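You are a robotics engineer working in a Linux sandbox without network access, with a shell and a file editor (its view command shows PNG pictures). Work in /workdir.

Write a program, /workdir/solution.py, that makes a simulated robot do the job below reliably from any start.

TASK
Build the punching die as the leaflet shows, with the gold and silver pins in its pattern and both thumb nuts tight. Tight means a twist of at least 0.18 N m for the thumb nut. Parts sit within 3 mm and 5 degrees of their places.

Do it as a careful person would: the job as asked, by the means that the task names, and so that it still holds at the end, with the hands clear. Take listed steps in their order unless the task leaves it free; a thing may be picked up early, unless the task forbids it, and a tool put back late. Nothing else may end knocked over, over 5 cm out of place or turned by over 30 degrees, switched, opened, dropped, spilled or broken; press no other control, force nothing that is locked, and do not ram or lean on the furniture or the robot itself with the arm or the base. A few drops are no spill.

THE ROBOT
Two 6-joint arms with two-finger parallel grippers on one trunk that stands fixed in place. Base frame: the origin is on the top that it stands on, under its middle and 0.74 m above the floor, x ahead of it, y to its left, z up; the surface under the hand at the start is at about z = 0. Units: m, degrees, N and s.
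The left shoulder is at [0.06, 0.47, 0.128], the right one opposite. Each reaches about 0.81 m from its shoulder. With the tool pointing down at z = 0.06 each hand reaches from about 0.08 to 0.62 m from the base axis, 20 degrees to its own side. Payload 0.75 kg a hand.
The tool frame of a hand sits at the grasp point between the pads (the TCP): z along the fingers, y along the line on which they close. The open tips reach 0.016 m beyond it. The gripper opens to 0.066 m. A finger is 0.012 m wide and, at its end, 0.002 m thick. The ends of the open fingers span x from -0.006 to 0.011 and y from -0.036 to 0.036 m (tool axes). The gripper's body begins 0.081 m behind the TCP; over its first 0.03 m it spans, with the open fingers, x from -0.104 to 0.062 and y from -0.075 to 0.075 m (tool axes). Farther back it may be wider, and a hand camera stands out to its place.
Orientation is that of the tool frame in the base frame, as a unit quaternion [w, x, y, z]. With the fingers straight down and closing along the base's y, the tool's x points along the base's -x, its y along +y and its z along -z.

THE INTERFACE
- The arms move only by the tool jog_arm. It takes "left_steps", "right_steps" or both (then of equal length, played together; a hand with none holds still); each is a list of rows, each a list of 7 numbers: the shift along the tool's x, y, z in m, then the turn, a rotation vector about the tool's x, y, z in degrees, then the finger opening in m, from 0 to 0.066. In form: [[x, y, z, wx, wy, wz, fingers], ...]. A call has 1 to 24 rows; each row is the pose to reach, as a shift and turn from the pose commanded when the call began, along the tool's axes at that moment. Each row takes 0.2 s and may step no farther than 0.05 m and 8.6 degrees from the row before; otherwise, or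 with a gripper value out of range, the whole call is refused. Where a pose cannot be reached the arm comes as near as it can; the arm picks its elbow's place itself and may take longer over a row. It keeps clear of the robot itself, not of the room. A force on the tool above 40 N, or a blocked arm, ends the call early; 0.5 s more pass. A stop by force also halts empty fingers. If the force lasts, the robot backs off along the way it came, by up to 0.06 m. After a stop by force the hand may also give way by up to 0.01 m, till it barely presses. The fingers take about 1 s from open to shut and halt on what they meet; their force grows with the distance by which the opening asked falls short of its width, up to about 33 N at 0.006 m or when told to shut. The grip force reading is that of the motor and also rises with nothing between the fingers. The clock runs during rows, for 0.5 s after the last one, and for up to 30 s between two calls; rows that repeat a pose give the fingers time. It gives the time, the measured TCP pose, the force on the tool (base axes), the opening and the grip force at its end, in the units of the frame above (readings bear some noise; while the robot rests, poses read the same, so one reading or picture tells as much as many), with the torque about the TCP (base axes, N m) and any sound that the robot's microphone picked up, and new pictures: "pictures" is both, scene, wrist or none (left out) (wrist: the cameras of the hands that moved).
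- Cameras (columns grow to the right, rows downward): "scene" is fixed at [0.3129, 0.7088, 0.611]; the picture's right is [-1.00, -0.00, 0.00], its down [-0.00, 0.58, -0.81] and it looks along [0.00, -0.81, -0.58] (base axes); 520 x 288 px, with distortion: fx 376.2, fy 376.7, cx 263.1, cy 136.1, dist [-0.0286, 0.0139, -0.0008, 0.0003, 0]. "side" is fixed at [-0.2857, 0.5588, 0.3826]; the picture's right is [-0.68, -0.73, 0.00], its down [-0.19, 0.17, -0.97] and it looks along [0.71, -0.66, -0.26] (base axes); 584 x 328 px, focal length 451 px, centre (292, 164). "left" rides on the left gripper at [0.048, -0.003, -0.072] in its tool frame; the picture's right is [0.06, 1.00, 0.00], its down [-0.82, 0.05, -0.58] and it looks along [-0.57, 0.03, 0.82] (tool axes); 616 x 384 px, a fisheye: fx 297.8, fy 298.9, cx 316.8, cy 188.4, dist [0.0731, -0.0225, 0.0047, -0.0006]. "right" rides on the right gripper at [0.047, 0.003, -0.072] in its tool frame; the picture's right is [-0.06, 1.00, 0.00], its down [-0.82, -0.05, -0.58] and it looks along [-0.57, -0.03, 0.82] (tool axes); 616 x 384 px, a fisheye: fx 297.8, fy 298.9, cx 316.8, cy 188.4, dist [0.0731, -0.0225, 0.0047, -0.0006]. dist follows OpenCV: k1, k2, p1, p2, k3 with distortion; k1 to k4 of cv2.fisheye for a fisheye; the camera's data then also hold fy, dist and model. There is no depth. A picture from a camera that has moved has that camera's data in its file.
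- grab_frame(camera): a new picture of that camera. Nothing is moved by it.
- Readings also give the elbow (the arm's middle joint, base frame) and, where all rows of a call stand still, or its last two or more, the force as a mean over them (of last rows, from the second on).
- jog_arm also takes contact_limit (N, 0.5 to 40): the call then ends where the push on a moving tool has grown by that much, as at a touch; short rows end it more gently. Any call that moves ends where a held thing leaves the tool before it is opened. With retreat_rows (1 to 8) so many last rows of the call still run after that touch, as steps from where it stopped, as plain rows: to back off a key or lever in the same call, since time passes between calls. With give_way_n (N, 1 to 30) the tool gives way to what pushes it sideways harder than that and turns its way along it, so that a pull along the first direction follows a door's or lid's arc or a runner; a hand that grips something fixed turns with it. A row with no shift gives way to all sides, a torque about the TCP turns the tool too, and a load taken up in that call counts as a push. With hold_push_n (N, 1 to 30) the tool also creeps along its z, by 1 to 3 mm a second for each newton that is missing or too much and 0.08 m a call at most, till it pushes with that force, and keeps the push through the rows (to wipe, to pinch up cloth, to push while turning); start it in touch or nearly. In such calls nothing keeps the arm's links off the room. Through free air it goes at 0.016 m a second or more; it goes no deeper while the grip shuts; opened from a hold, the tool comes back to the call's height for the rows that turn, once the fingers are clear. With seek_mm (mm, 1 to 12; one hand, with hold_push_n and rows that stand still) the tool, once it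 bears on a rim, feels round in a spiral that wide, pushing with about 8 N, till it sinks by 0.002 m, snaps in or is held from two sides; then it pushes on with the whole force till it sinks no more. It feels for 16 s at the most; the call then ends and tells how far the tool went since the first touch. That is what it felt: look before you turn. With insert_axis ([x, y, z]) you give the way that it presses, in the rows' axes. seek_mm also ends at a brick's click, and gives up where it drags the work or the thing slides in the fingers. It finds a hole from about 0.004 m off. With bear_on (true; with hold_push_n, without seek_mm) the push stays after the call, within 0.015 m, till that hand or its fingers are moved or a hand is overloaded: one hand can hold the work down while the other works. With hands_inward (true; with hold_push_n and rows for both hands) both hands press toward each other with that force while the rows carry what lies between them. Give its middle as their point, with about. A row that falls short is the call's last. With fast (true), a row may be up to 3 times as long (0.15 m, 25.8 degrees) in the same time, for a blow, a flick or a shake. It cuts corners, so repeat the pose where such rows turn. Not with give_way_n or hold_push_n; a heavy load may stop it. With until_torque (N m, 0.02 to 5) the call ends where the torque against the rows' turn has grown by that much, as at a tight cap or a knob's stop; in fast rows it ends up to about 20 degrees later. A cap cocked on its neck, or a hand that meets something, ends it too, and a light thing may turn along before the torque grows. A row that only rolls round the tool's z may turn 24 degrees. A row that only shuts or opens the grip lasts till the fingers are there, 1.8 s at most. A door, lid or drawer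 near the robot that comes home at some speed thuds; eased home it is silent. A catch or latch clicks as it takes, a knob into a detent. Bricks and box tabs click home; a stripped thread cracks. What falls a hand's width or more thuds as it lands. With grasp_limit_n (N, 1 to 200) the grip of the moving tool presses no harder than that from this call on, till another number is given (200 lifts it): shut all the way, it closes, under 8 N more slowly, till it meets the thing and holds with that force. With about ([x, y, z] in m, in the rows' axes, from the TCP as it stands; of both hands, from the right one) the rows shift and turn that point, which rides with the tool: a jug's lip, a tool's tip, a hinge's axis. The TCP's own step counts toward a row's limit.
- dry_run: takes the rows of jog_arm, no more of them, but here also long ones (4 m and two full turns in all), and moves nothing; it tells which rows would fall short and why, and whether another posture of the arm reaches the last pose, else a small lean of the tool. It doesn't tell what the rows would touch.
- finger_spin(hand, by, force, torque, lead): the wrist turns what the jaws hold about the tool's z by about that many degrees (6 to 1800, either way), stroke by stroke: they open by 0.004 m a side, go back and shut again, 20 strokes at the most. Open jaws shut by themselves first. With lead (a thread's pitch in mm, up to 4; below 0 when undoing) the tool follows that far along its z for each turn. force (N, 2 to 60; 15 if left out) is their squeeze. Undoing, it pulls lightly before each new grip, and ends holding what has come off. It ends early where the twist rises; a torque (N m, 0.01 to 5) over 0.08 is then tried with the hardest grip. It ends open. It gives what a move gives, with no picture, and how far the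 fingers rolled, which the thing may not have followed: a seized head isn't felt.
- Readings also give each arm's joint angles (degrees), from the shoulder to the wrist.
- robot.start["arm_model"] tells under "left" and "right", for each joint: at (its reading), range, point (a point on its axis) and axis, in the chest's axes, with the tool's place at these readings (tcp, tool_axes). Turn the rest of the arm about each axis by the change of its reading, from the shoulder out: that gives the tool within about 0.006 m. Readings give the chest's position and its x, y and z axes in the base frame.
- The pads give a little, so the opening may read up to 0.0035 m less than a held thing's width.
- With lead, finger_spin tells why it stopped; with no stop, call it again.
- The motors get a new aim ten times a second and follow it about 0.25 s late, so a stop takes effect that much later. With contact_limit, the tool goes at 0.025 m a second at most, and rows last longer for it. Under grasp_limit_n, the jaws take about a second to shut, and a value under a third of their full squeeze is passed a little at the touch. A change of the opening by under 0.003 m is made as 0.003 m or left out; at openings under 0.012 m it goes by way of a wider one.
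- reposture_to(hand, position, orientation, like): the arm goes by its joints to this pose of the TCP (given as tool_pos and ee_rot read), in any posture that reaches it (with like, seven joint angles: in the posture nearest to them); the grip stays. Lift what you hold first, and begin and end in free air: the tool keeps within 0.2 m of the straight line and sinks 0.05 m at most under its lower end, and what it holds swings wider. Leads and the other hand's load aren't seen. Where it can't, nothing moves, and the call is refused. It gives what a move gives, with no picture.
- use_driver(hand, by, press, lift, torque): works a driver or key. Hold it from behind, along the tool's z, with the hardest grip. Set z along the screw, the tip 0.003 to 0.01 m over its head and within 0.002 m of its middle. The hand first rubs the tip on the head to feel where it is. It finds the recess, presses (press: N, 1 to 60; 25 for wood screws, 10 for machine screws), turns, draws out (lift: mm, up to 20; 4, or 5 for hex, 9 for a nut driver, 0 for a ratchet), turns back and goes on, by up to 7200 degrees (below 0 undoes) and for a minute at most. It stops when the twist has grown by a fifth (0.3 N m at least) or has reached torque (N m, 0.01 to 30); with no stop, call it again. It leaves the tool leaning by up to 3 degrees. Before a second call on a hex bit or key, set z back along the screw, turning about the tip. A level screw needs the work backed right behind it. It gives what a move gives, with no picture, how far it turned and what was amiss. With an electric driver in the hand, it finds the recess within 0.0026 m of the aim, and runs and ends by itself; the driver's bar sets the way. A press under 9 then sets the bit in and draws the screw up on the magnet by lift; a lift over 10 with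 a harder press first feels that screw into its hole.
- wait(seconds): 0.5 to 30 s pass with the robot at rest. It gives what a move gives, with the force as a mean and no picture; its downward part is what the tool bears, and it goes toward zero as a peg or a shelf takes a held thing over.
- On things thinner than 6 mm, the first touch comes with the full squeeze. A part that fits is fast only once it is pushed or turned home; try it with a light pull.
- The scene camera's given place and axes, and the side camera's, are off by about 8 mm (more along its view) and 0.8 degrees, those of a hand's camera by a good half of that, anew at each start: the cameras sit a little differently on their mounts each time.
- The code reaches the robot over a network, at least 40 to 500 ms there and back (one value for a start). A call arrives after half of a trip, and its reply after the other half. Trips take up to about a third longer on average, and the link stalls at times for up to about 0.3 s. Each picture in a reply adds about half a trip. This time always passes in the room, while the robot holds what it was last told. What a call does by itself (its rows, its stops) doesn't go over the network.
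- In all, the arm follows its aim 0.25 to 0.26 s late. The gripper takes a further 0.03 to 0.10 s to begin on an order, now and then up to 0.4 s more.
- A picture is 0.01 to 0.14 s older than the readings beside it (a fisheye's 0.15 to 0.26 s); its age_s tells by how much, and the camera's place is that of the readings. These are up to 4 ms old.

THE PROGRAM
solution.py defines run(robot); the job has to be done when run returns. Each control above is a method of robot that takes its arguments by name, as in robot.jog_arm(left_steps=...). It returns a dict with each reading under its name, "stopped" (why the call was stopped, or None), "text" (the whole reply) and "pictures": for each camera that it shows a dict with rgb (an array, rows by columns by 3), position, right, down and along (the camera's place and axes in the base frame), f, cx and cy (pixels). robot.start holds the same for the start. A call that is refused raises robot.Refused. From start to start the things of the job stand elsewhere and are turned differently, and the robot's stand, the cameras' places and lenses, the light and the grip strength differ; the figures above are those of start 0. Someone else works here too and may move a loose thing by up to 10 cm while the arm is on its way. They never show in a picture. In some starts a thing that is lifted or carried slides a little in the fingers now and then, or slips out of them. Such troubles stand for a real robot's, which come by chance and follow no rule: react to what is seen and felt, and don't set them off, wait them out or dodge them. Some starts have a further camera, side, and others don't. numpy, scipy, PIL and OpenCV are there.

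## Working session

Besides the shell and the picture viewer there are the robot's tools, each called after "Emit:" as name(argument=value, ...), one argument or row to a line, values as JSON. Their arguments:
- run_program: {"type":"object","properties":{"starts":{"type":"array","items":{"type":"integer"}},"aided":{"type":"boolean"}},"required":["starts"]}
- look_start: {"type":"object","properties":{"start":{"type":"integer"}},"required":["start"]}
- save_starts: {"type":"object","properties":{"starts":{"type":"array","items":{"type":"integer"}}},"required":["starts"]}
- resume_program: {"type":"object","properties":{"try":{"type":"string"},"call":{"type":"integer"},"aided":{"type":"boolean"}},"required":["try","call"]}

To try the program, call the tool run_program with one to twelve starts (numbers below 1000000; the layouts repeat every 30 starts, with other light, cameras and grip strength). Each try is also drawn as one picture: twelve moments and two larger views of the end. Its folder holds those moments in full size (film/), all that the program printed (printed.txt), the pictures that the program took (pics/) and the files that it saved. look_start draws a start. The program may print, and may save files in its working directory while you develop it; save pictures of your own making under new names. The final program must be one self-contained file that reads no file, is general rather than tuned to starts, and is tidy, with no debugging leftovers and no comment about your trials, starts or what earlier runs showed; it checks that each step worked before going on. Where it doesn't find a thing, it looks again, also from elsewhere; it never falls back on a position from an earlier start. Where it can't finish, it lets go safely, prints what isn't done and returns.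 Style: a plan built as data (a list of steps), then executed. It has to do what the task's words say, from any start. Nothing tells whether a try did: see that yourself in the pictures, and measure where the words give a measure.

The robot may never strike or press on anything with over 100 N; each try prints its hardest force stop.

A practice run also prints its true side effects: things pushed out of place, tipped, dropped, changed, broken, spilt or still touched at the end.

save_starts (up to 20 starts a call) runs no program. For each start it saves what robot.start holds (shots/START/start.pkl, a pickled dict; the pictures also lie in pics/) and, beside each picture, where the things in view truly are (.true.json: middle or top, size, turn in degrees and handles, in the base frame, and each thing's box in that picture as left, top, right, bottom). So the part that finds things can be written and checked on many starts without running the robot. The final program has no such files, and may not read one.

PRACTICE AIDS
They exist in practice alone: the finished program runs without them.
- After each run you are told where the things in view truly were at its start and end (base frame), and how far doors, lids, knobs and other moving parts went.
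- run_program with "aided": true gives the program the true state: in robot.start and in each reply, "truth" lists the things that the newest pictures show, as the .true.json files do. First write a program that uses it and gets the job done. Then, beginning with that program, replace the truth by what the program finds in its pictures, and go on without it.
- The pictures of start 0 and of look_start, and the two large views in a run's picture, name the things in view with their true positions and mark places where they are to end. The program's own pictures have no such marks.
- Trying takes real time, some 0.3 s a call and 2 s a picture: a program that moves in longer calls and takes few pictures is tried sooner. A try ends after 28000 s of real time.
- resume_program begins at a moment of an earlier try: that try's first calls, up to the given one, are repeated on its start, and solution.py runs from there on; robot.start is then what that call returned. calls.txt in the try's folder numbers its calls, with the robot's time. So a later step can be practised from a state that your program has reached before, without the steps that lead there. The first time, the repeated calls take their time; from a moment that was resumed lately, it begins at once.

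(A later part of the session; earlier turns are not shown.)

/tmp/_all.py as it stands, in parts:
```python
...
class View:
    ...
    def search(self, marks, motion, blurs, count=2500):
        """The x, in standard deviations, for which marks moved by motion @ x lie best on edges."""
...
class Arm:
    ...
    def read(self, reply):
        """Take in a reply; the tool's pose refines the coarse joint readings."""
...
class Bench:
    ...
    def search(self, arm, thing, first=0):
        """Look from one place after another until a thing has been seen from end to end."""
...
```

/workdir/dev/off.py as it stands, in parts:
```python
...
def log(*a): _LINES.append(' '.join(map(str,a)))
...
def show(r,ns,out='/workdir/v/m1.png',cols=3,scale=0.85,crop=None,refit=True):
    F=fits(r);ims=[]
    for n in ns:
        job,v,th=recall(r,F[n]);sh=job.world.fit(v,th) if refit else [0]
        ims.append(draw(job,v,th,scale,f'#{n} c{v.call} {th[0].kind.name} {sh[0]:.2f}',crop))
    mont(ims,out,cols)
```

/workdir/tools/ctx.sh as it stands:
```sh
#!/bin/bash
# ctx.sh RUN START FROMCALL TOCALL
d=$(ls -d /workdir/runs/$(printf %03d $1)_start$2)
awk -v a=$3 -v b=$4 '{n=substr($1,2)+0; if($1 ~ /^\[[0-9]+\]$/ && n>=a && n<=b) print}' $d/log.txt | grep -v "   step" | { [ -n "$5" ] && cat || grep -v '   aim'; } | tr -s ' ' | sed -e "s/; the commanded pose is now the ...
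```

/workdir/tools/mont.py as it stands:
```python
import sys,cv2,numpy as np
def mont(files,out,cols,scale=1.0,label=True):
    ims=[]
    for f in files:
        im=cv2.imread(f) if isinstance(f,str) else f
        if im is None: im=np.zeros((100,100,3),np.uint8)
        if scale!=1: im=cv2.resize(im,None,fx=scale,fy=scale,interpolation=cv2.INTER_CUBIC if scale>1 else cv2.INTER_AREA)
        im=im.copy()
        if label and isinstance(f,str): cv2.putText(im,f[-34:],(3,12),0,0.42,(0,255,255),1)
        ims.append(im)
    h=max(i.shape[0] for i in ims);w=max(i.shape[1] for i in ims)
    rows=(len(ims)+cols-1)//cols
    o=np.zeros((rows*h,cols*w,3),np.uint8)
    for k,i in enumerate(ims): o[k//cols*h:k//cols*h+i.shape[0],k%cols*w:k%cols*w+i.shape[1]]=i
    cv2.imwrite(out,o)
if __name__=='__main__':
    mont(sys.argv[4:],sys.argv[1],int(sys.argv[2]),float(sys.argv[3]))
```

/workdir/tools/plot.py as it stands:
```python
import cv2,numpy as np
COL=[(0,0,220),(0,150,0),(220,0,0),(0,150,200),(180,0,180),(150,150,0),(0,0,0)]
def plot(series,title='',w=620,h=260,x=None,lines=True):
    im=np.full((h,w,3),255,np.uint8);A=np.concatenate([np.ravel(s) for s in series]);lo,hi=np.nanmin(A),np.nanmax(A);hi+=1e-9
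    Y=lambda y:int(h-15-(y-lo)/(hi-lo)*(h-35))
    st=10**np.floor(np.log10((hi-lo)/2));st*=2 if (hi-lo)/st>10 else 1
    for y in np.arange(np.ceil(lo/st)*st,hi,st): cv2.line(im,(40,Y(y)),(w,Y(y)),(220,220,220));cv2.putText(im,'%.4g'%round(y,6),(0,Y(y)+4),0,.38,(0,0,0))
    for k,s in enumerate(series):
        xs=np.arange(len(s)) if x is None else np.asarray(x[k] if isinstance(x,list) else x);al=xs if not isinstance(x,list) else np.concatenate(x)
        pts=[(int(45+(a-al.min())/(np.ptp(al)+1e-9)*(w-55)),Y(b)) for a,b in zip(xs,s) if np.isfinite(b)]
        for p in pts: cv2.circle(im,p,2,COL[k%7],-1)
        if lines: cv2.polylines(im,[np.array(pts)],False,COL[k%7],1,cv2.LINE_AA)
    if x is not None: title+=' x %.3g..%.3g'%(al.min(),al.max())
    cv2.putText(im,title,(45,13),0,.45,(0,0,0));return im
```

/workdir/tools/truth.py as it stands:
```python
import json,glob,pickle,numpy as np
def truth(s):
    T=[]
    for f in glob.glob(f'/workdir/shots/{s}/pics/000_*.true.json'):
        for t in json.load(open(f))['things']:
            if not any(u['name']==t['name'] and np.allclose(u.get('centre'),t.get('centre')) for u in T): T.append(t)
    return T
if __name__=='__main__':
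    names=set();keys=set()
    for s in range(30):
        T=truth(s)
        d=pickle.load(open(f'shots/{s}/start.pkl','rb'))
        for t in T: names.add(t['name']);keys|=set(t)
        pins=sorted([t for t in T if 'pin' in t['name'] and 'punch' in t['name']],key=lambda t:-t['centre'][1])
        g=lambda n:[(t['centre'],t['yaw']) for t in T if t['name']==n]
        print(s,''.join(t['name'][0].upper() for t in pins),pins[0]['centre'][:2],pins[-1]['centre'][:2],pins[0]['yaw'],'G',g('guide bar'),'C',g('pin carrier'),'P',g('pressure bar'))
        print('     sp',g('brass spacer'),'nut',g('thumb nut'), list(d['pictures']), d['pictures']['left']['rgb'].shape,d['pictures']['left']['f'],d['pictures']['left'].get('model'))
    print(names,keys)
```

```bash
cd /workdir && cat exp/mast.py exp/moved.py; cat runs/029_start9/log.txt | cut -c1-220 | tail -50; cat tools/ed.py
```

```text
def experiment(job, robot):
    right = job.arms['right']
    job.make_way(None)
    for arm in (right, job.arms['left']):
      def ok(T):
        m = untwist(inverse(chain(arm.joints.shoulder, arm.told)[0]) @ T)
        t = robot.r.dry_run(**{arm.name + '_steps': [[*(m[:3] / 1000).tolist(), *m[3:].tolist(), 0.05]]})['text']
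        return 'no clear posture' not in t
      for z, lean, yaw in ((20, 0, 0), (20, 0, 90), (130, 0, 0), (260, 0, 0), (20, 15, 180), (20, 28, 180), (130, 28, 180), (20, 28, 90))[:8 if arm is right else 1]:
        out = []
        for bearing in (-20, 0, 20, 40, 60, 80):
            lo, hi = 60, 260
            for _ in range(6):
                r = (lo + hi) / 2
                T = turn(z=bearing * arm.side) @ shift(r, 0, z) @ turn(y=lean) @ turn(z=-yaw * arm.side) @ DOWN
                lo, hi = (lo, r) if ok(T) else (r, hi)
            out.append(round(hi))
        log('EXP', arm.name, 'z', z, 'lean', lean, 'yaw', yaw, out, 'wrist', np.round(np.array(out) + 200 * np.sin(lean * DEG)))

def experiment(job, robot):
    def tell(tag):
        r = robot.r.grab_frame(camera='scene')
        log('EXP', tag, [(t['centre']) for t in r.get('truth', []) if 'spacer' in t['name']])
    arm, right = job.arms['left'], job.arms['right']; part = job.riders(arm.hand)[0]
    job.measure_held(arm, part, arm.view(), (1, 0.2, 1, 0.5, 1.5, 0))
    arm.dip(part.pose()[2, 3] + 1.5, push=1)
    job.world.put(part, None, flat(*part.pose()[:2, 3], 0, yaw_of(part.pose())), ON_TABLE)
    job.let_go(arm, part.kind.width); tell('let go')
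    job.make_way(right); tell('made way')
    hold = job.grip_for(right, part)
    for z in (200, 120, 70, 30):
        right.travel(shift(z=z) @ hold, 130); tell(f'right at {z}')
    right.travel(shift(z=120) @ hold, 130)
    def dry(T):
        q = joint_angles(right.joints.shoulder, T)
        m = untwist(inverse(chain(right.joints.shoulder, right.told)[0]) @ T)
        r = robot.r.dry_run(right_steps=[[*(m[:3] / 1000).tolist(), *m[3:].tolist(), 0.04]])
        return r['text']
    log('EXP text', dry(shift(120, 0, 20) @ turn(z=75) @ DOWN))
    log('EXP text', dry(shift(220, 0, 20) @ turn(z=75) @ DOWN))
    import re
    for z in (20, 130):
      for bearing in (0, -45):
        for yaw in (0, 90, 180, 45):
          for lean in (0, 20):
            out = []
            for r in (80, 100, 120, 140, 160, 180):
                T = turn(z=bearing) @ shift(r, 0, z) @ turn(y=lean) @ turn(z=yaw) @ DOWN
                t = dry(T); m = re.search(r'short by ([\d.]+)', t)
                out.append(('B' if 'body' in t else 'J' if 'joint' in t and m else 'S' if m else '') + (m[1] if m else 'ok'))
            log('EXP', 'z', z, 'bearing', bearing, 'yaw', yaw, 'lean', lean, out)
[85] EXP right z 20 lean 0 yaw 0 [198, 169, 166, 185, 241, 260] wrist [198. 169. 166. 185. 241. 260.]
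[85] EXP right z 20 lean 0 yaw 90 [198, 169, 166, 185, 241, 260] wrist [198. 169. 166. 185. 241. 260.]
[85] EXP right z 130 lean 0 yaw 0 [198, 169, 166, 185, 241, 260] wrist [198. 169. 166. 185. 241. 260.]
[85] EXP right z 260 lean 0 yaw 0 [260, 169, 166, 185, 241, 260] wrist [260. 169. 166. 185. 241. 260.]
[85] EXP right z 20 lean 15 yaw 180 [148, 116, 116, 135, 188, 260] wrist [200. 168. 168. 187. 240. 312.]
[85] EXP right z 20 lean 28 yaw 180 [107, 76, 72, 94, 148, 260] wrist [201. 170. 166. 188. 242. 354.]
[85] EXP right z 130 lean 28 yaw 180 [260, 76, 72, 94, 148, 260] wrist [354. 170. 166. 188. 242. 354.]
[85] EXP right z 20 lean 28 yaw 90 [104, 91, 91, 91, 148, 260] wrist [198. 185. 185. 185. 242. 354.]
[85] EXP left z 20 lean 0 yaw 0 [198, 169, 166, 185, 241, 260] wrist [198. 169. 166. 185. 241. 260.]
def sub(f,*pairs):
    p='/workdir/src/'+f;s=open(p).read()
    for a,b in zip(pairs[::2],pairs[1::2]):
        assert s.count(a)==1,(s.count(a),a)
        s=s.replace(a,b)
    open(p,'w').write(s)
```

```bash
cd /workdir && grep -E "fit#.*tray" runs/027_start5/log.txt | cut -c1-140; cat > /tmp/t1.py <<'E'
exec(open('/workdir/dev/off.py').read())
import re
L=[int(re.search(r'fit#(\d+)',l)[1]) for l in open('/workdir/runs/027_start5/log.txt') if re.search(r'fit#\d+ tray',l)]
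show('27/5',[L[-3],L[-6],L[-9],L[1]],cols=2,scale=1.2)
E
python3 /tmp/t1.py
```

```text
[35]  fit#17 tray:0.97 spacer:0.47 spacer:0.51 buffer:0.85 buffer:0.87 thumb :0.32 thumb :0.47 prior 1.2 n 778
[35]  fit#18 tray:0.98 spacer:0.62 spacer:0.52 buffer:0.86 buffer:0.86 thumb :0.92 thumb :0.93 prior 1.1 n 795
[43]  fit#21 tray:0.94 spacer:0.77 spacer:0.89 buffer:0.94 buffer:0.93 thumb :0.96 thumb :0.94 prior 1.5 n 637
[45]  fit#22 tray:0.90 spacer:0.79 spacer:0.87 buffer:0.94 buffer:0.90 thumb :0.96 thumb :0.96 prior 1.4 n 536
[48]  fit#23 tray:0.90 spacer:0.81 spacer:0.86 buffer:0.95 buffer:0.91 thumb :0.95 thumb :0.92 prior 1.8 n 534
[71]  fit#30 tray:0.97 spacer:0.75 buffer:0.94 thumb :0.91 thumb :0.94 prior 1.4 n 442
[73]  fit#31 tray:0.94 spacer:0.80 buffer:0.96 thumb :0.95 prior 0.6 n 396
[76]  fit#32 tray:0.91 spacer:0.80 buffer:0.95 thumb :0.96 prior 0.7 n 402
[167]  fit#54 tray:0.93 buffer:0.92 buffer:0.95 thumb :0.95 thumb :0.91 prior 0.6 n 401
[169]  fit#55 tray:0.94 buffer:0.93 buffer:0.95 thumb :0.95 prior 0.4 n 369
[172]  fit#56 tray:0.92 buffer:0.94 buffer:0.94 thumb :0.94 prior 0.8 n 331
[195]  fit#63 tray:0.90 buffer:0.88 thumb :0.95 prior 1.0 n 267
[197]  fit#64 tray:0.91 buffer:0.88 thumb :0.96 prior 0.6 n 255
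[201]  fit#65 tray:0.90 buffer:0.92 thumb :0.93 prior 1.1 n 256
[623]  fit#178 tray:0.95 thumb :0.96 thumb :0.93 prior 1.1 n 189
[625]  fit#179 tray:0.92 thumb :0.96 thumb :0.92 prior 2.1 n 183
[630]  fit#180 tray:0.93 thumb :0.96 thumb :0.91 prior 0.7 n 165
[662]  fit#187 tray:0.94 thumb :0.95 prior 1.3 n 136
[664]  fit#188 tray:0.88 thumb :0.94 prior 0.7 n 129
[667]  fit#189 tray:0.89 thumb :0.95 prior 1.3 n 124
```

View /workdir/v/m1.png

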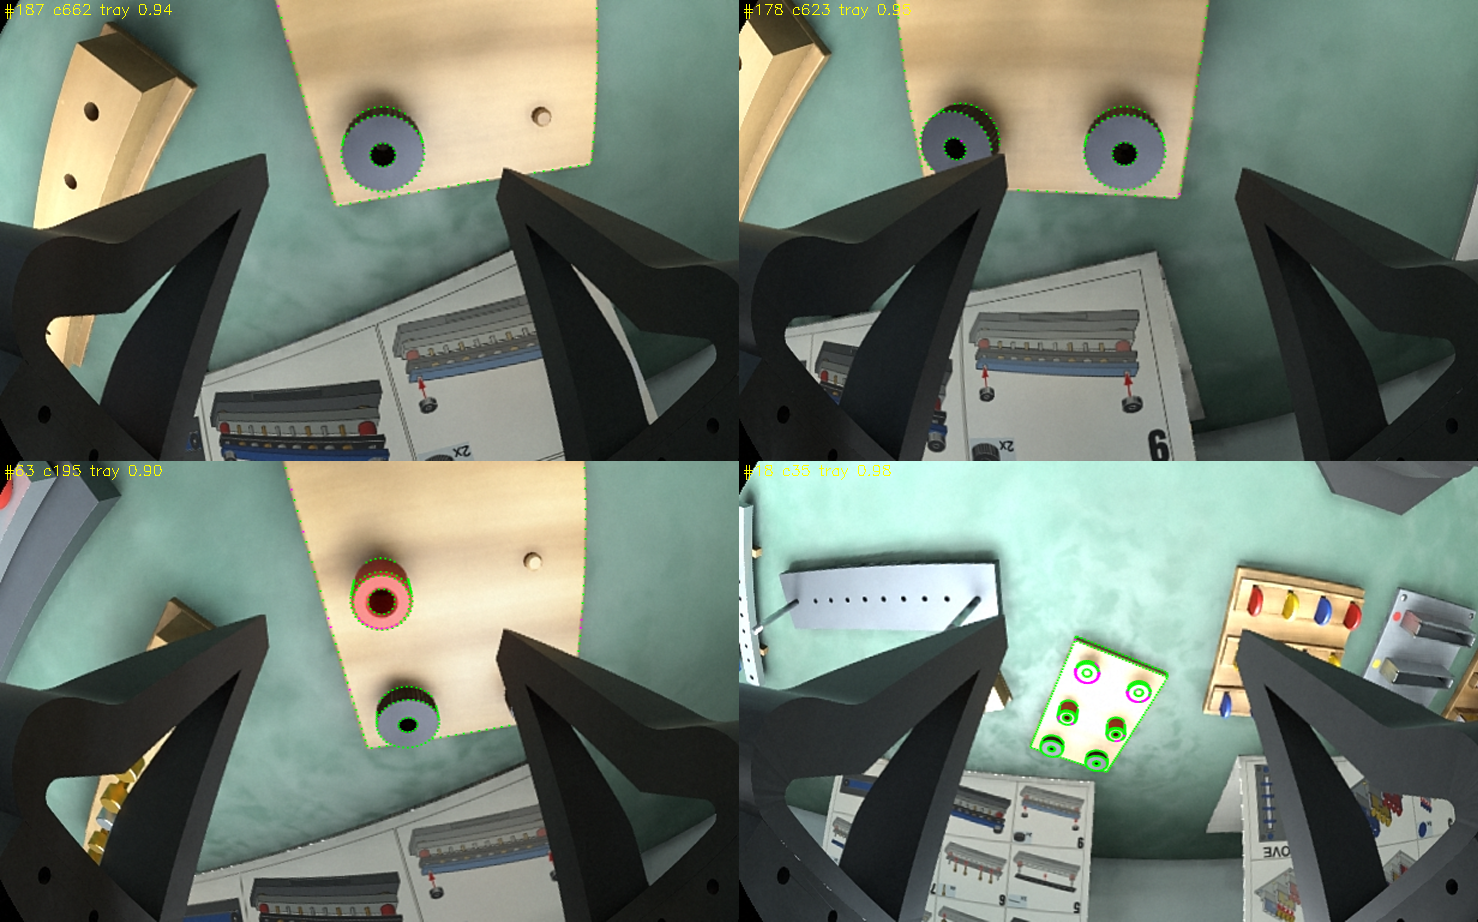

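```bash
cd /workdir && for s in 1 13; do echo == $s; grep -n -E "TROUBLE|found again" runs/027_start$s/log.txt | cut -c1-170; done;  awk '/STEP 25 /,0' runs/027_start1/log.txt | grep -v -E "   aim|   step|  dip" | cut -c1-150 | tail -62 | head -50
```

```text
== 1
323:[252] TROUBLE the right arm stopped early (stopped in row 7 (right hand): the held thing left the tool; the commanded pose is now the measured one)
325:[260] found again pin carrier [ 294.83 -390.51   12.24    0.67    1.94  144.19]
340:[271] TROUBLE the right arm stopped early (stopped in row 7 (right hand): the held thing left the tool; the commanded pose is now the measured one)
342:[279] found again pin carrier [ 297.67 -388.84   11.84    1.08    1.77  143.48]
935:[684] TROUBLE the left arm stopped early (stopped in row 6 (left hand): the held thing left the tool; the commanded pose is now the measured one)
942:[695] found again thumb nut [352.71 189.79   3.91   0.19   0.44  89.81]
943:[695] TROUBLE the left hand cannot get at the thumb nut
944:[699] TROUBLE the left hand cannot get at the thumb nut
945:[703] TROUBLE the left hand cannot get at the thumb nut
946:[707] TROUBLE the left hand cannot get at the thumb nut
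947:[711] TROUBLE the left hand cannot get at the thumb nut
== 13
166:[134] TROUBLE the right arm stopped early (stopped in row 7 (right hand): the held thing left the tool; the commanded pose is now the measured one)
168:[142] found again guide bar [ 372.56 -258.92   12.23   -0.24   -3.35  174.29]
902:[663] TROUBLE the left arm stopped early (stopped in row 5 (left hand): the held thing left the tool; the commanded pose is now the measured one)
904:[671] found again thumb nut [453.36 171.7    9.92  -0.94   1.27  90.57]
[648] STEP 25 mount thumb nut left die 121.9 92 89 t 1084.5 real 1542.12 06:21:52
[648] choose 0.05 18.21 [-34.04  15.94 108.31  -1.64  57.49   1.43]
[648] choose 0.05 18.21 [-34.04  15.94 108.31  -1.64  57.49   1.43]
[648] pick thumb nut
[652]  fit#176 tray:0.90 thumb :0.93 thumb :0.82 prior 1.3 n 155
[654]  fit#177 tray:0.91 thumb :0.95 thumb :0.90 prior 0.8 n 150
[658]  fit#178 tray:0.89 thumb :0.95 thumb :0.77 prior 0.9 n 128
[658] closed in [-0.01  0.72  0.83 -0.05  0.44  0.02]
[659] grip 26.0
[661]  fit#179 thumb :0.91 prior 0.5 n 79
[661]   held [-3.51 -0.    8.03] [-0.21  0.   -0.02] w 26.0
[661] choose 0.0 10.44 [-56.5   19.68  85.97  -1.05  76.76  -0.  ]
[661] thread thumb nut
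[663]  fit#180 die:0.82 guide :0.81 pin ca:0.91 pressu:0.85 buffer:0.74 silver:0.21 gold p:0.22 silver:0.46 gold p:0.17 gold p:0.40 silver:0.43 silver
[663]  fit#181 thumb :0.90 prior 0.4 n 79
[663]   held [-3.59 -0.11  8.02] [-0.07 -0.1  -0.01] w 26.0
[665]  fit#182 die:0.74 guide :0.86 pin ca:0.85 pressu:0.72 prior 1.4 n 142
[671]  fit#183 thumb :0.82 prior 1.4 n 79
[671]   held [-3.46 -0.01  7.99] [ 0.13  0.1  -0.03] w 26.0
[671] dipped 0 [-0.09  0.29 -3.13]
[674]  fit#184 die:0.90 guide :0.79 pin ca:0.95 pressu:0.96 buffer:0.17 thumb :0.84 prior 2.3 n 288
[674] mounted 0.84 [ 0.14  0.25  1.07 -0.01  0.   -0.  ]
[674] STEP 26 mount thumb nut right die -121.9 92 89 t 1130.0 real 1615.21 06:23:05
[674] choose 0.22 21.02 [-42.53  18.39 104.76  -1.65  58.69  -6.64]
[674] pick thumb nut
[677]  fit#185 tray:0.92 thumb :0.94 prior 0.8 n 135
[679]  fit#186 tray:0.91 thumb :0.96 prior 0.7 n 128
[682]  fit#187 tray:0.91 thumb :0.96 prior 0.5 n 127
[682] closed in [ 0.52  0.4  -0.06 -0.14 -0.22  0.12]
[683] grip 26.0
[684] TEXT jog_arm {'pictures': 'none'} ['stopped in row 6 (left hand): the held thing left the tool; the commanded pose is now the measured one'] sto
[684] TROUBLE the left arm stopped early (stopped in row 6 (left hand): the held thing left the tool; the commanded pose is now the measured one)
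[692]  fit#188 thumb :0.00 prior 0.5 n 127
[692]  fit#189 thumb :0.52 prior 2.5 n 83
[692]  fit#190 thumb :0.36 prior 0.5 n 77
[695]  fit#191 thumb :0.58 prior 0.3 n 84
[695]  fit#192 thumb :0.66 prior 1.5 n 84
[695]  fit#193 thumb :0.82 prior 0.4 n 66
[695] found again thumb nut [352.71 189.79   3.91   0.19   0.44  89.81]
[695] TROUBLE the left hand cannot get at the thumb nut
[699] TROUBLE the left hand cannot get at the thumb nut
[703] TROUBLE the left hand cannot get at the thumb nut
[707] TROUBLE the left hand cannot get at the thumb nut
[711] TROUBLE the left hand cannot get at the thumb nut
```

```bash
cd /workdir && cat > /tmp/t1.py <<'E'
exec(open('/workdir/dev/off.py').read())
show('27/1',[188,189,190,191,192,193],cols=3,scale=0.85)
E
python3 /tmp/t1.py
```

```text
(no output)
```

View /workdir/v/m1.png

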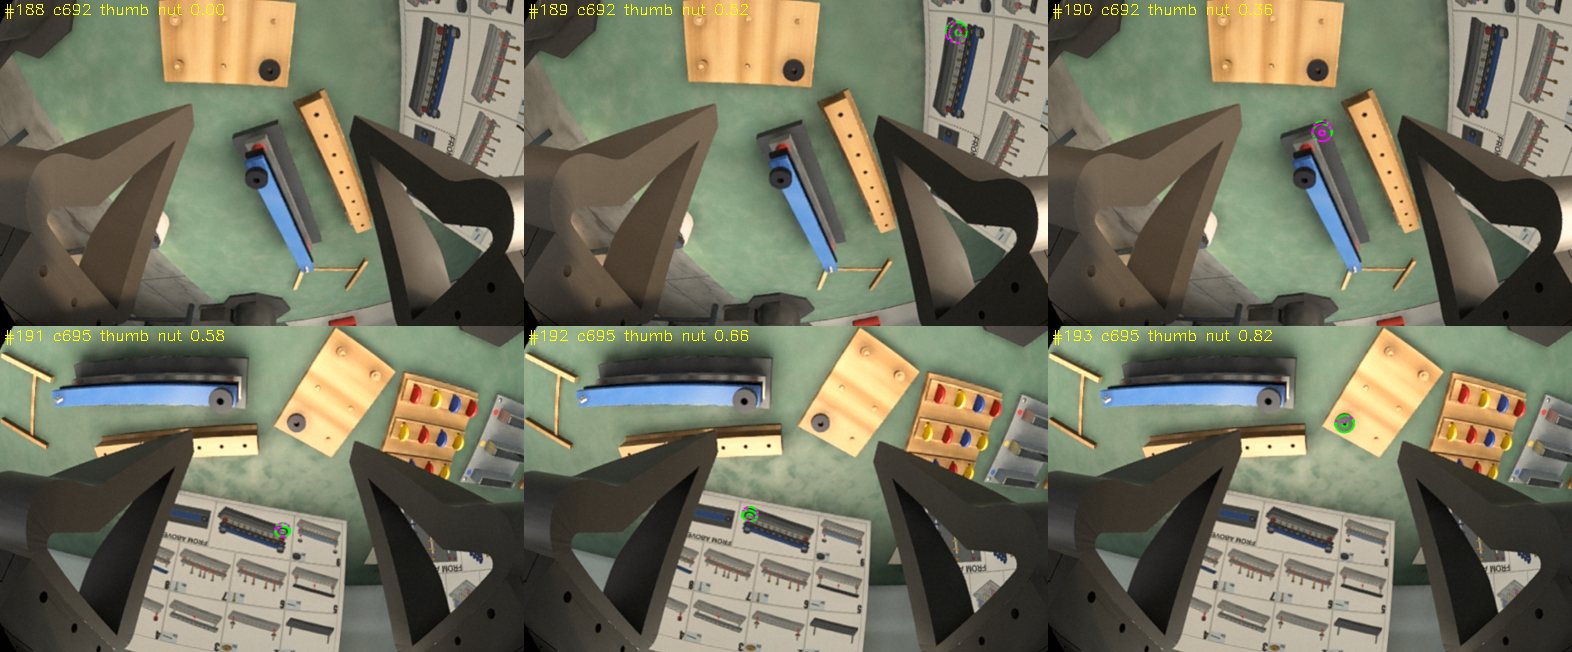

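```bash
cd /workdir && W=210 tools/ctx.sh 27 2 872 912 | grep -v "dip "
```

```text
[874] on nut [-0.01 0.52 0.98 0.33 0.02 0.09]
[875] grip 26.3
[886] stroke [0.2 0.26 0.13 0.27 0.09 0.12 0.25 0.08 0.1 0.17 0.15] w 14.0
[889] fit#220 die:0.95 guide :0.85 pin ca:0.56 pressu:0.29 thumb :0.70 prior 6.0 n 155
[889] nut at left 82.47 idle -0.43 die [294.35 -21.56 90.2 ]
[896] on nut [11.02 11.92 -1.4 -0.94 0.79 3.18]
[897] grip 6.7
[897] TROUBLE the fingers missed the thumb nut
[902] choose 1.13 8.61 [-57.32 18.41 88.75 -1.89 71.36 33.82]
[902] pick thumb nut
[905] fit#221 die:0.94 guide :0.82 pin ca:0.87 pressu:0.69 thumb :0.80 thumb :0.87 prior 3.0 n 612
[907] fit#222 die:0.92 guide :0.77 pin ca:0.70 pressu:0.67 thumb :0.69 thumb :0.58 prior 1.6 n 460
[911] fit#223 die:0.93 guide :0.85 pin ca:0.66 pressu:0.69 buffer:0.60 thumb :0.80 prior 1.2 n 397
[911] closed in [ 2.69 1.62 -0.17 -0.01 0.42 -0.86]
```

```bash
cd /workdir && awk '/STEP 27 /,0' runs/027_start2/log.txt | grep -E "STEP|stroke|nut at|on nut|TROUBLE|closed in" | tr -s ' ' | cut -c1-190
```

```text
[617] STEP 27 screw right 84.5 t 1167.2 real 1644.81 06:23:34
[625] closed in [ 0.19 -0.47 0.47 0.02 -0.17 0.22]
[628] nut at right 89.46 idle -0.01 die [295.67 -23.36 90.53]
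[632] on nut [ 0.59 0.42 -0.39 0.37 0.08 -0.04]
[636] stroke [0.06 0.05 0.03] w 26.3
[639] nut at right 88.65 idle 0.02 die [295.82 -23.31 90.51]
[642] on nut [ 1.37 0.1 0.99 0.27 0.33 -0.18]
[646] stroke [0.05 0.06 0.03] w 26.3
[649] nut at right 87.72 idle 0.0 die [295.81 -23.21 90.51]
[650] on nut [-0.16 0.48 0.52 -0.03 0.15 -0.19]
[654] stroke [0.04 0.06 0.06] w 26.3
[657] nut at right 86.53 idle 0.03 die [295.76 -23.27 90.48]
[664] on nut [ 0.7 0.31 -0.75 0.24 0.48 -0.11]
[668] stroke [0.05 0.02 0.03] w 26.3
[671] nut at right 85.53 idle 0.0 die [295.63 -23.37 90.48]
[678] on nut [ 0.24 -0.18 0.3 0.16 0.18 -0.19]
[682] stroke [0.04 0.08 0.04] w 26.3
[685] nut at right 84.7 idle -0.04 die [295.7 -23.15 90.51]
[685] on nut [-0.09 -0.18 0.18 0.21 0.23 -0. ]
[697] stroke [ 0.04 0.02 -0.02 0.04 0.04 0.06 0.04 0.03 0.04 -0.01 0.03] w 26.3
[700] nut at right 83.64 idle -0.03 die [295.69 -23.17 90.52]
[702] STEP 28 screw left t 1310.5 real 1891.25 06:27:40
[711] closed in [-0.06 -0.01 0.45 -0.12 0.08 0.06]
[714] nut at left 89.65 idle -0.01 die [295.41 -23. 90.38]
[715] on nut [-0.31 -0.29 -0.04 0.14 -0.19 0.01]
[719] stroke [0.06 0.07 0.02] w 26.3
[722] nut at left 88.4 idle 0.0 die [295.54 -22.94 90.37]
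[726] on nut [ 1.03 -0.41 0.15 0.22 -0.15 0. ]
[730] stroke [0.06 0.03 0.03] w 26.3
[733] nut at left 87.36 idle -0.05 die [295.37 -22.86 90.41]
[736] on nut [ 0.27 -0.38 -0.86 0.09 -0.24 -0.07]
[740] stroke [ 0.07 0.05 -0.01] w 26.3
[743] nut at left 86.72 idle -0.02 die [295.49 -22.98 90.38]
[747] on nut [ 0.89 -0.39 0.08 0.11 -0.09 -0.08]
[751] stroke [0.04 0.03 0.04] w 26.3
[754] nut at left 85.48 idle -0.06 die [295.43 -22.93 90.41]
[761] on nut [ 0.8 0.34 1. -0.45 -0.36 -0.05]
[765] stroke [0.04 0.03 0.04] w 26.3
[768] nut at left 84.31 idle -0.02 die [295.55 -22.98 90.42]
[772] on nut [ 0.38 -0.41 -0.58 -0.28 -0.3 -0.25]
[788] stroke [0.01 0.06 0.01 0.03 0.09 0.03 0.05 0.04 0.01 0.07 0.04 0.06 0.04 0.06 0.02] w 26.3
[791] nut at left 83.8 idle -0.04 die [295.55 -22.82 90.41]
[791] on nut [ 0.11 -0.53 -0.91 -0.27 -0.23 -0. ]
[807] stroke [0.05 0. 0.04 0.05 0.06 0.05 0.05 0.07 0.07 0.02 0.03 0.04 0.1 0.04 0.11] w 26.3
[810] nut at left 82.47 idle 0.01 die [295.33 -22.97 90.39]
[815] on nut [-0.01 0.07 0.94 -0.91 -0.57 -0.11]
[825] stroke [0.08 0.15 0.2 0.19 0.2 0.18 0.27 0.24 0.31] w 26.3
[827] STEP 29 screw right t 1509.7 real 2255.58 06:33:45
[836] closed in [-0.02 0.45 0.58 0.01 -0.22 -0.3 ]
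[839] nut at right 83.19 idle 0.01 die [295.21 -23.36 90.58]
[839] on nut [ 0.17 -0.37 -0.16 0.33 0.11 -0. ]
[857] stroke [0.06 0.07 0.07 0.09 0.09 0.08 0.12 0.16 0.17 0.15 0.21 0.19 0.23 0.26 0.29 0.3 0.33] w 26.6
[859] STEP 30 screw left t 1559.9 real 2374.33 06:35:44
[867] closed in [-0.04 -1.17 1.33 0.24 0.27 0.18]
[870] nut at left 82.13 idle 0.02 die [294.71 -22.86 90.19]
[874] on nut [-0.01 0.52 0.98 0.33 0.02 0.09]
[886] stroke [0.2 0.26 0.13 0.27 0.09 0.12 0.25 0.08 0.1 0.17 0.15] w 14.0
[889] nut at left 82.47 idle -0.43 die [294.35 -21.56 90.2 ]
[896] on nut [11.02 11.92 -1.4 -0.94 0.79 3.18]
[897] TROUBLE the fingers missed the thumb nut
[911] closed in [ 2.69 1.62 -0.17 -0.01 0.42 -0.86]
[914] nut at left 81.96 idle 0.0 die [293.11 -17.1 91.3 ]
[919] on nut [-1.88 -1.99 1.98 -0.62 0.06 -0.93]
[924] stroke [0.18 0.05 0.21 0.33] w 26.6
[926] STEP 31 stand_clear t 1664.4 real 2512.5 06:38:02
```

```bash
cd /workdir && for s in 5 6 7 8 11 12 13; do echo == $s; awk '/STEP 28 /,0' runs/027_start$s/log.txt | grep -E "STEP|stroke" | tr -s ' ' | awk '/STEP/{print substr($0,1,30);next} {n=split($0,a," "); m=0; for(i=3;i<n-1;i++){gsub(/[\[\]]/,"",a[i]); if(a[i]+0>m)m=a[i]+0}; if(m>0.16) print}' | cut -c1-200; done
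```

```text
== 5
[781] STEP 28 screw left t 137
[914] stroke [0.06 0.1 0.15 0.2 0.21 0.26 0.28 0.32] w 26.5
[916] STEP 29 screw right t 15
[955] stroke [0.06 0.08 0.1 0.13 0.1 0.13 0.13 0.14 0.19 0.21 0.19 0.24 0.29 0.22 0.21 0.11 0.05 0.2 0.25] w 26.4
[972] stroke [ 0.17 0.13 0.23 -0.07 -0.08 0.07 0.36] w 22.9
[974] STEP 30 screw left t 165
[999] stroke [ 0.24 0.12 0.16 0.24 -0.05 0.1 0.16 -0.08 0.34] w 18.0
[1001] STEP 31 stand_clear t 1
== 6
[734] STEP 28 screw left t 128
[849] stroke [0.13 0.13 0.23 0.24 0.27 0.36] w 26.2
[851] STEP 29 screw right t 14
[918] stroke [0.13 0.14 0.17 0.16 0.13 0.13 0.15 0.17 0.15 0.13 0.19 0.18 0.18 0.15 0.13 0.16 0.21 0.19 0.16 0.19 0.22 0.21 0.22 0.24 0.25 0.25] w 26.2
[927] stroke [0.04 0.16 0.26 0.27 0.45] w 26.2
[929] STEP 30 screw left t 157
[943] stroke [0.34] w 26.2
[945] STEP 31 stand_clear t 16
== 7
[722] STEP 28 screw left t 128
[845] stroke [0.11 0.14 0.14 0.19 0.22 0.26 0.28 0.3 ] w 26.4
[847] STEP 29 screw right t 14
[879] stroke [0.06 0.03 0.08 0.08 0.11 0.13 0.13 0.22 0.15 0.17 0.17 0.18 0.24 0.21 0.28 0.39] w 26.4
[881] STEP 30 screw left t 152
[896] stroke [0.46] w 26.4
[898] STEP 31 stand_clear t 15
== 8
[789] STEP 28 screw left t 127
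[917] stroke [0.12 0.19 0.14 0.13 0.19 0.16 0.22 0.22 0.21 0.22 0.29 0.31] w 26.2
[919] STEP 29 screw right t 14
[951] stroke [0.06 0.09 0.08 0.09 0.09 0.07 0.17 0.17 0.19 0.17 0.18 0.2 0.18 0.24 0.24 0.28 0.33] w 26.2
[953] STEP 30 screw left t 150
[968] stroke [0.37] w 27.0
[970] STEP 31 stand_clear t 15
== 11
[831] STEP 28 screw left t 164
[948] stroke [0.13 0.15 0.14 0.21 0.18 0.24 0.24 0.29 0.28 0.32] w 26.4
[950] STEP 29 screw right t 18
[981] stroke [0.1 0.1 0.07 0.06 0.07 0.13 0.13 0.22 0.17 0.19 0.19 0.23 0.21 0.24 0.22 0.26 0.25] w 26.4
[999] stroke [ 0.21 0.27 0.24 0.11 0.23 0.22 -0. 0.05 0.15 0.43] w 22.9
[1001] STEP 30 screw left t 19
[1024] stroke [0.17 0.31] w 26.4
[1026] STEP 31 stand_clear t 1
== 12
[723] STEP 28 screw left t 117
[854] stroke [0.09 0.13 0.17 0.17 0.2 0.18 0.18 0.28 0.24 0.26 0.3 ] w 26.2
[856] STEP 29 screw right t 13
[883] stroke [0.05 0.08 0.08 0.13 0.12 0.11 0.11 0.13 0.2 0.13 0.14 0.22 0.2 0.25 0.3 ] w 26.2
[885] STEP 30 screw left t 140
[905] stroke [0.32] w 26.2
[907] STEP 31 stand_clear t 14
== 13
[801] STEP 28 screw left t 157
[928] stroke [0.1 0.12 0.21 0.15 0.22 0.24 0.24 0.28 0.31] w 26.2
[930] STEP 29 screw right t 17
[960] stroke [0.05 0.04 0.08 0.05 0.12 0.13 0.13 0.23 0.2 0.19 0.24 0.23 0.26 0.31] w 26.2
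[962] STEP 30 screw left t 185
[981] stroke [0.36] w 26.7
[983] STEP 31 stand_clear t 18
```

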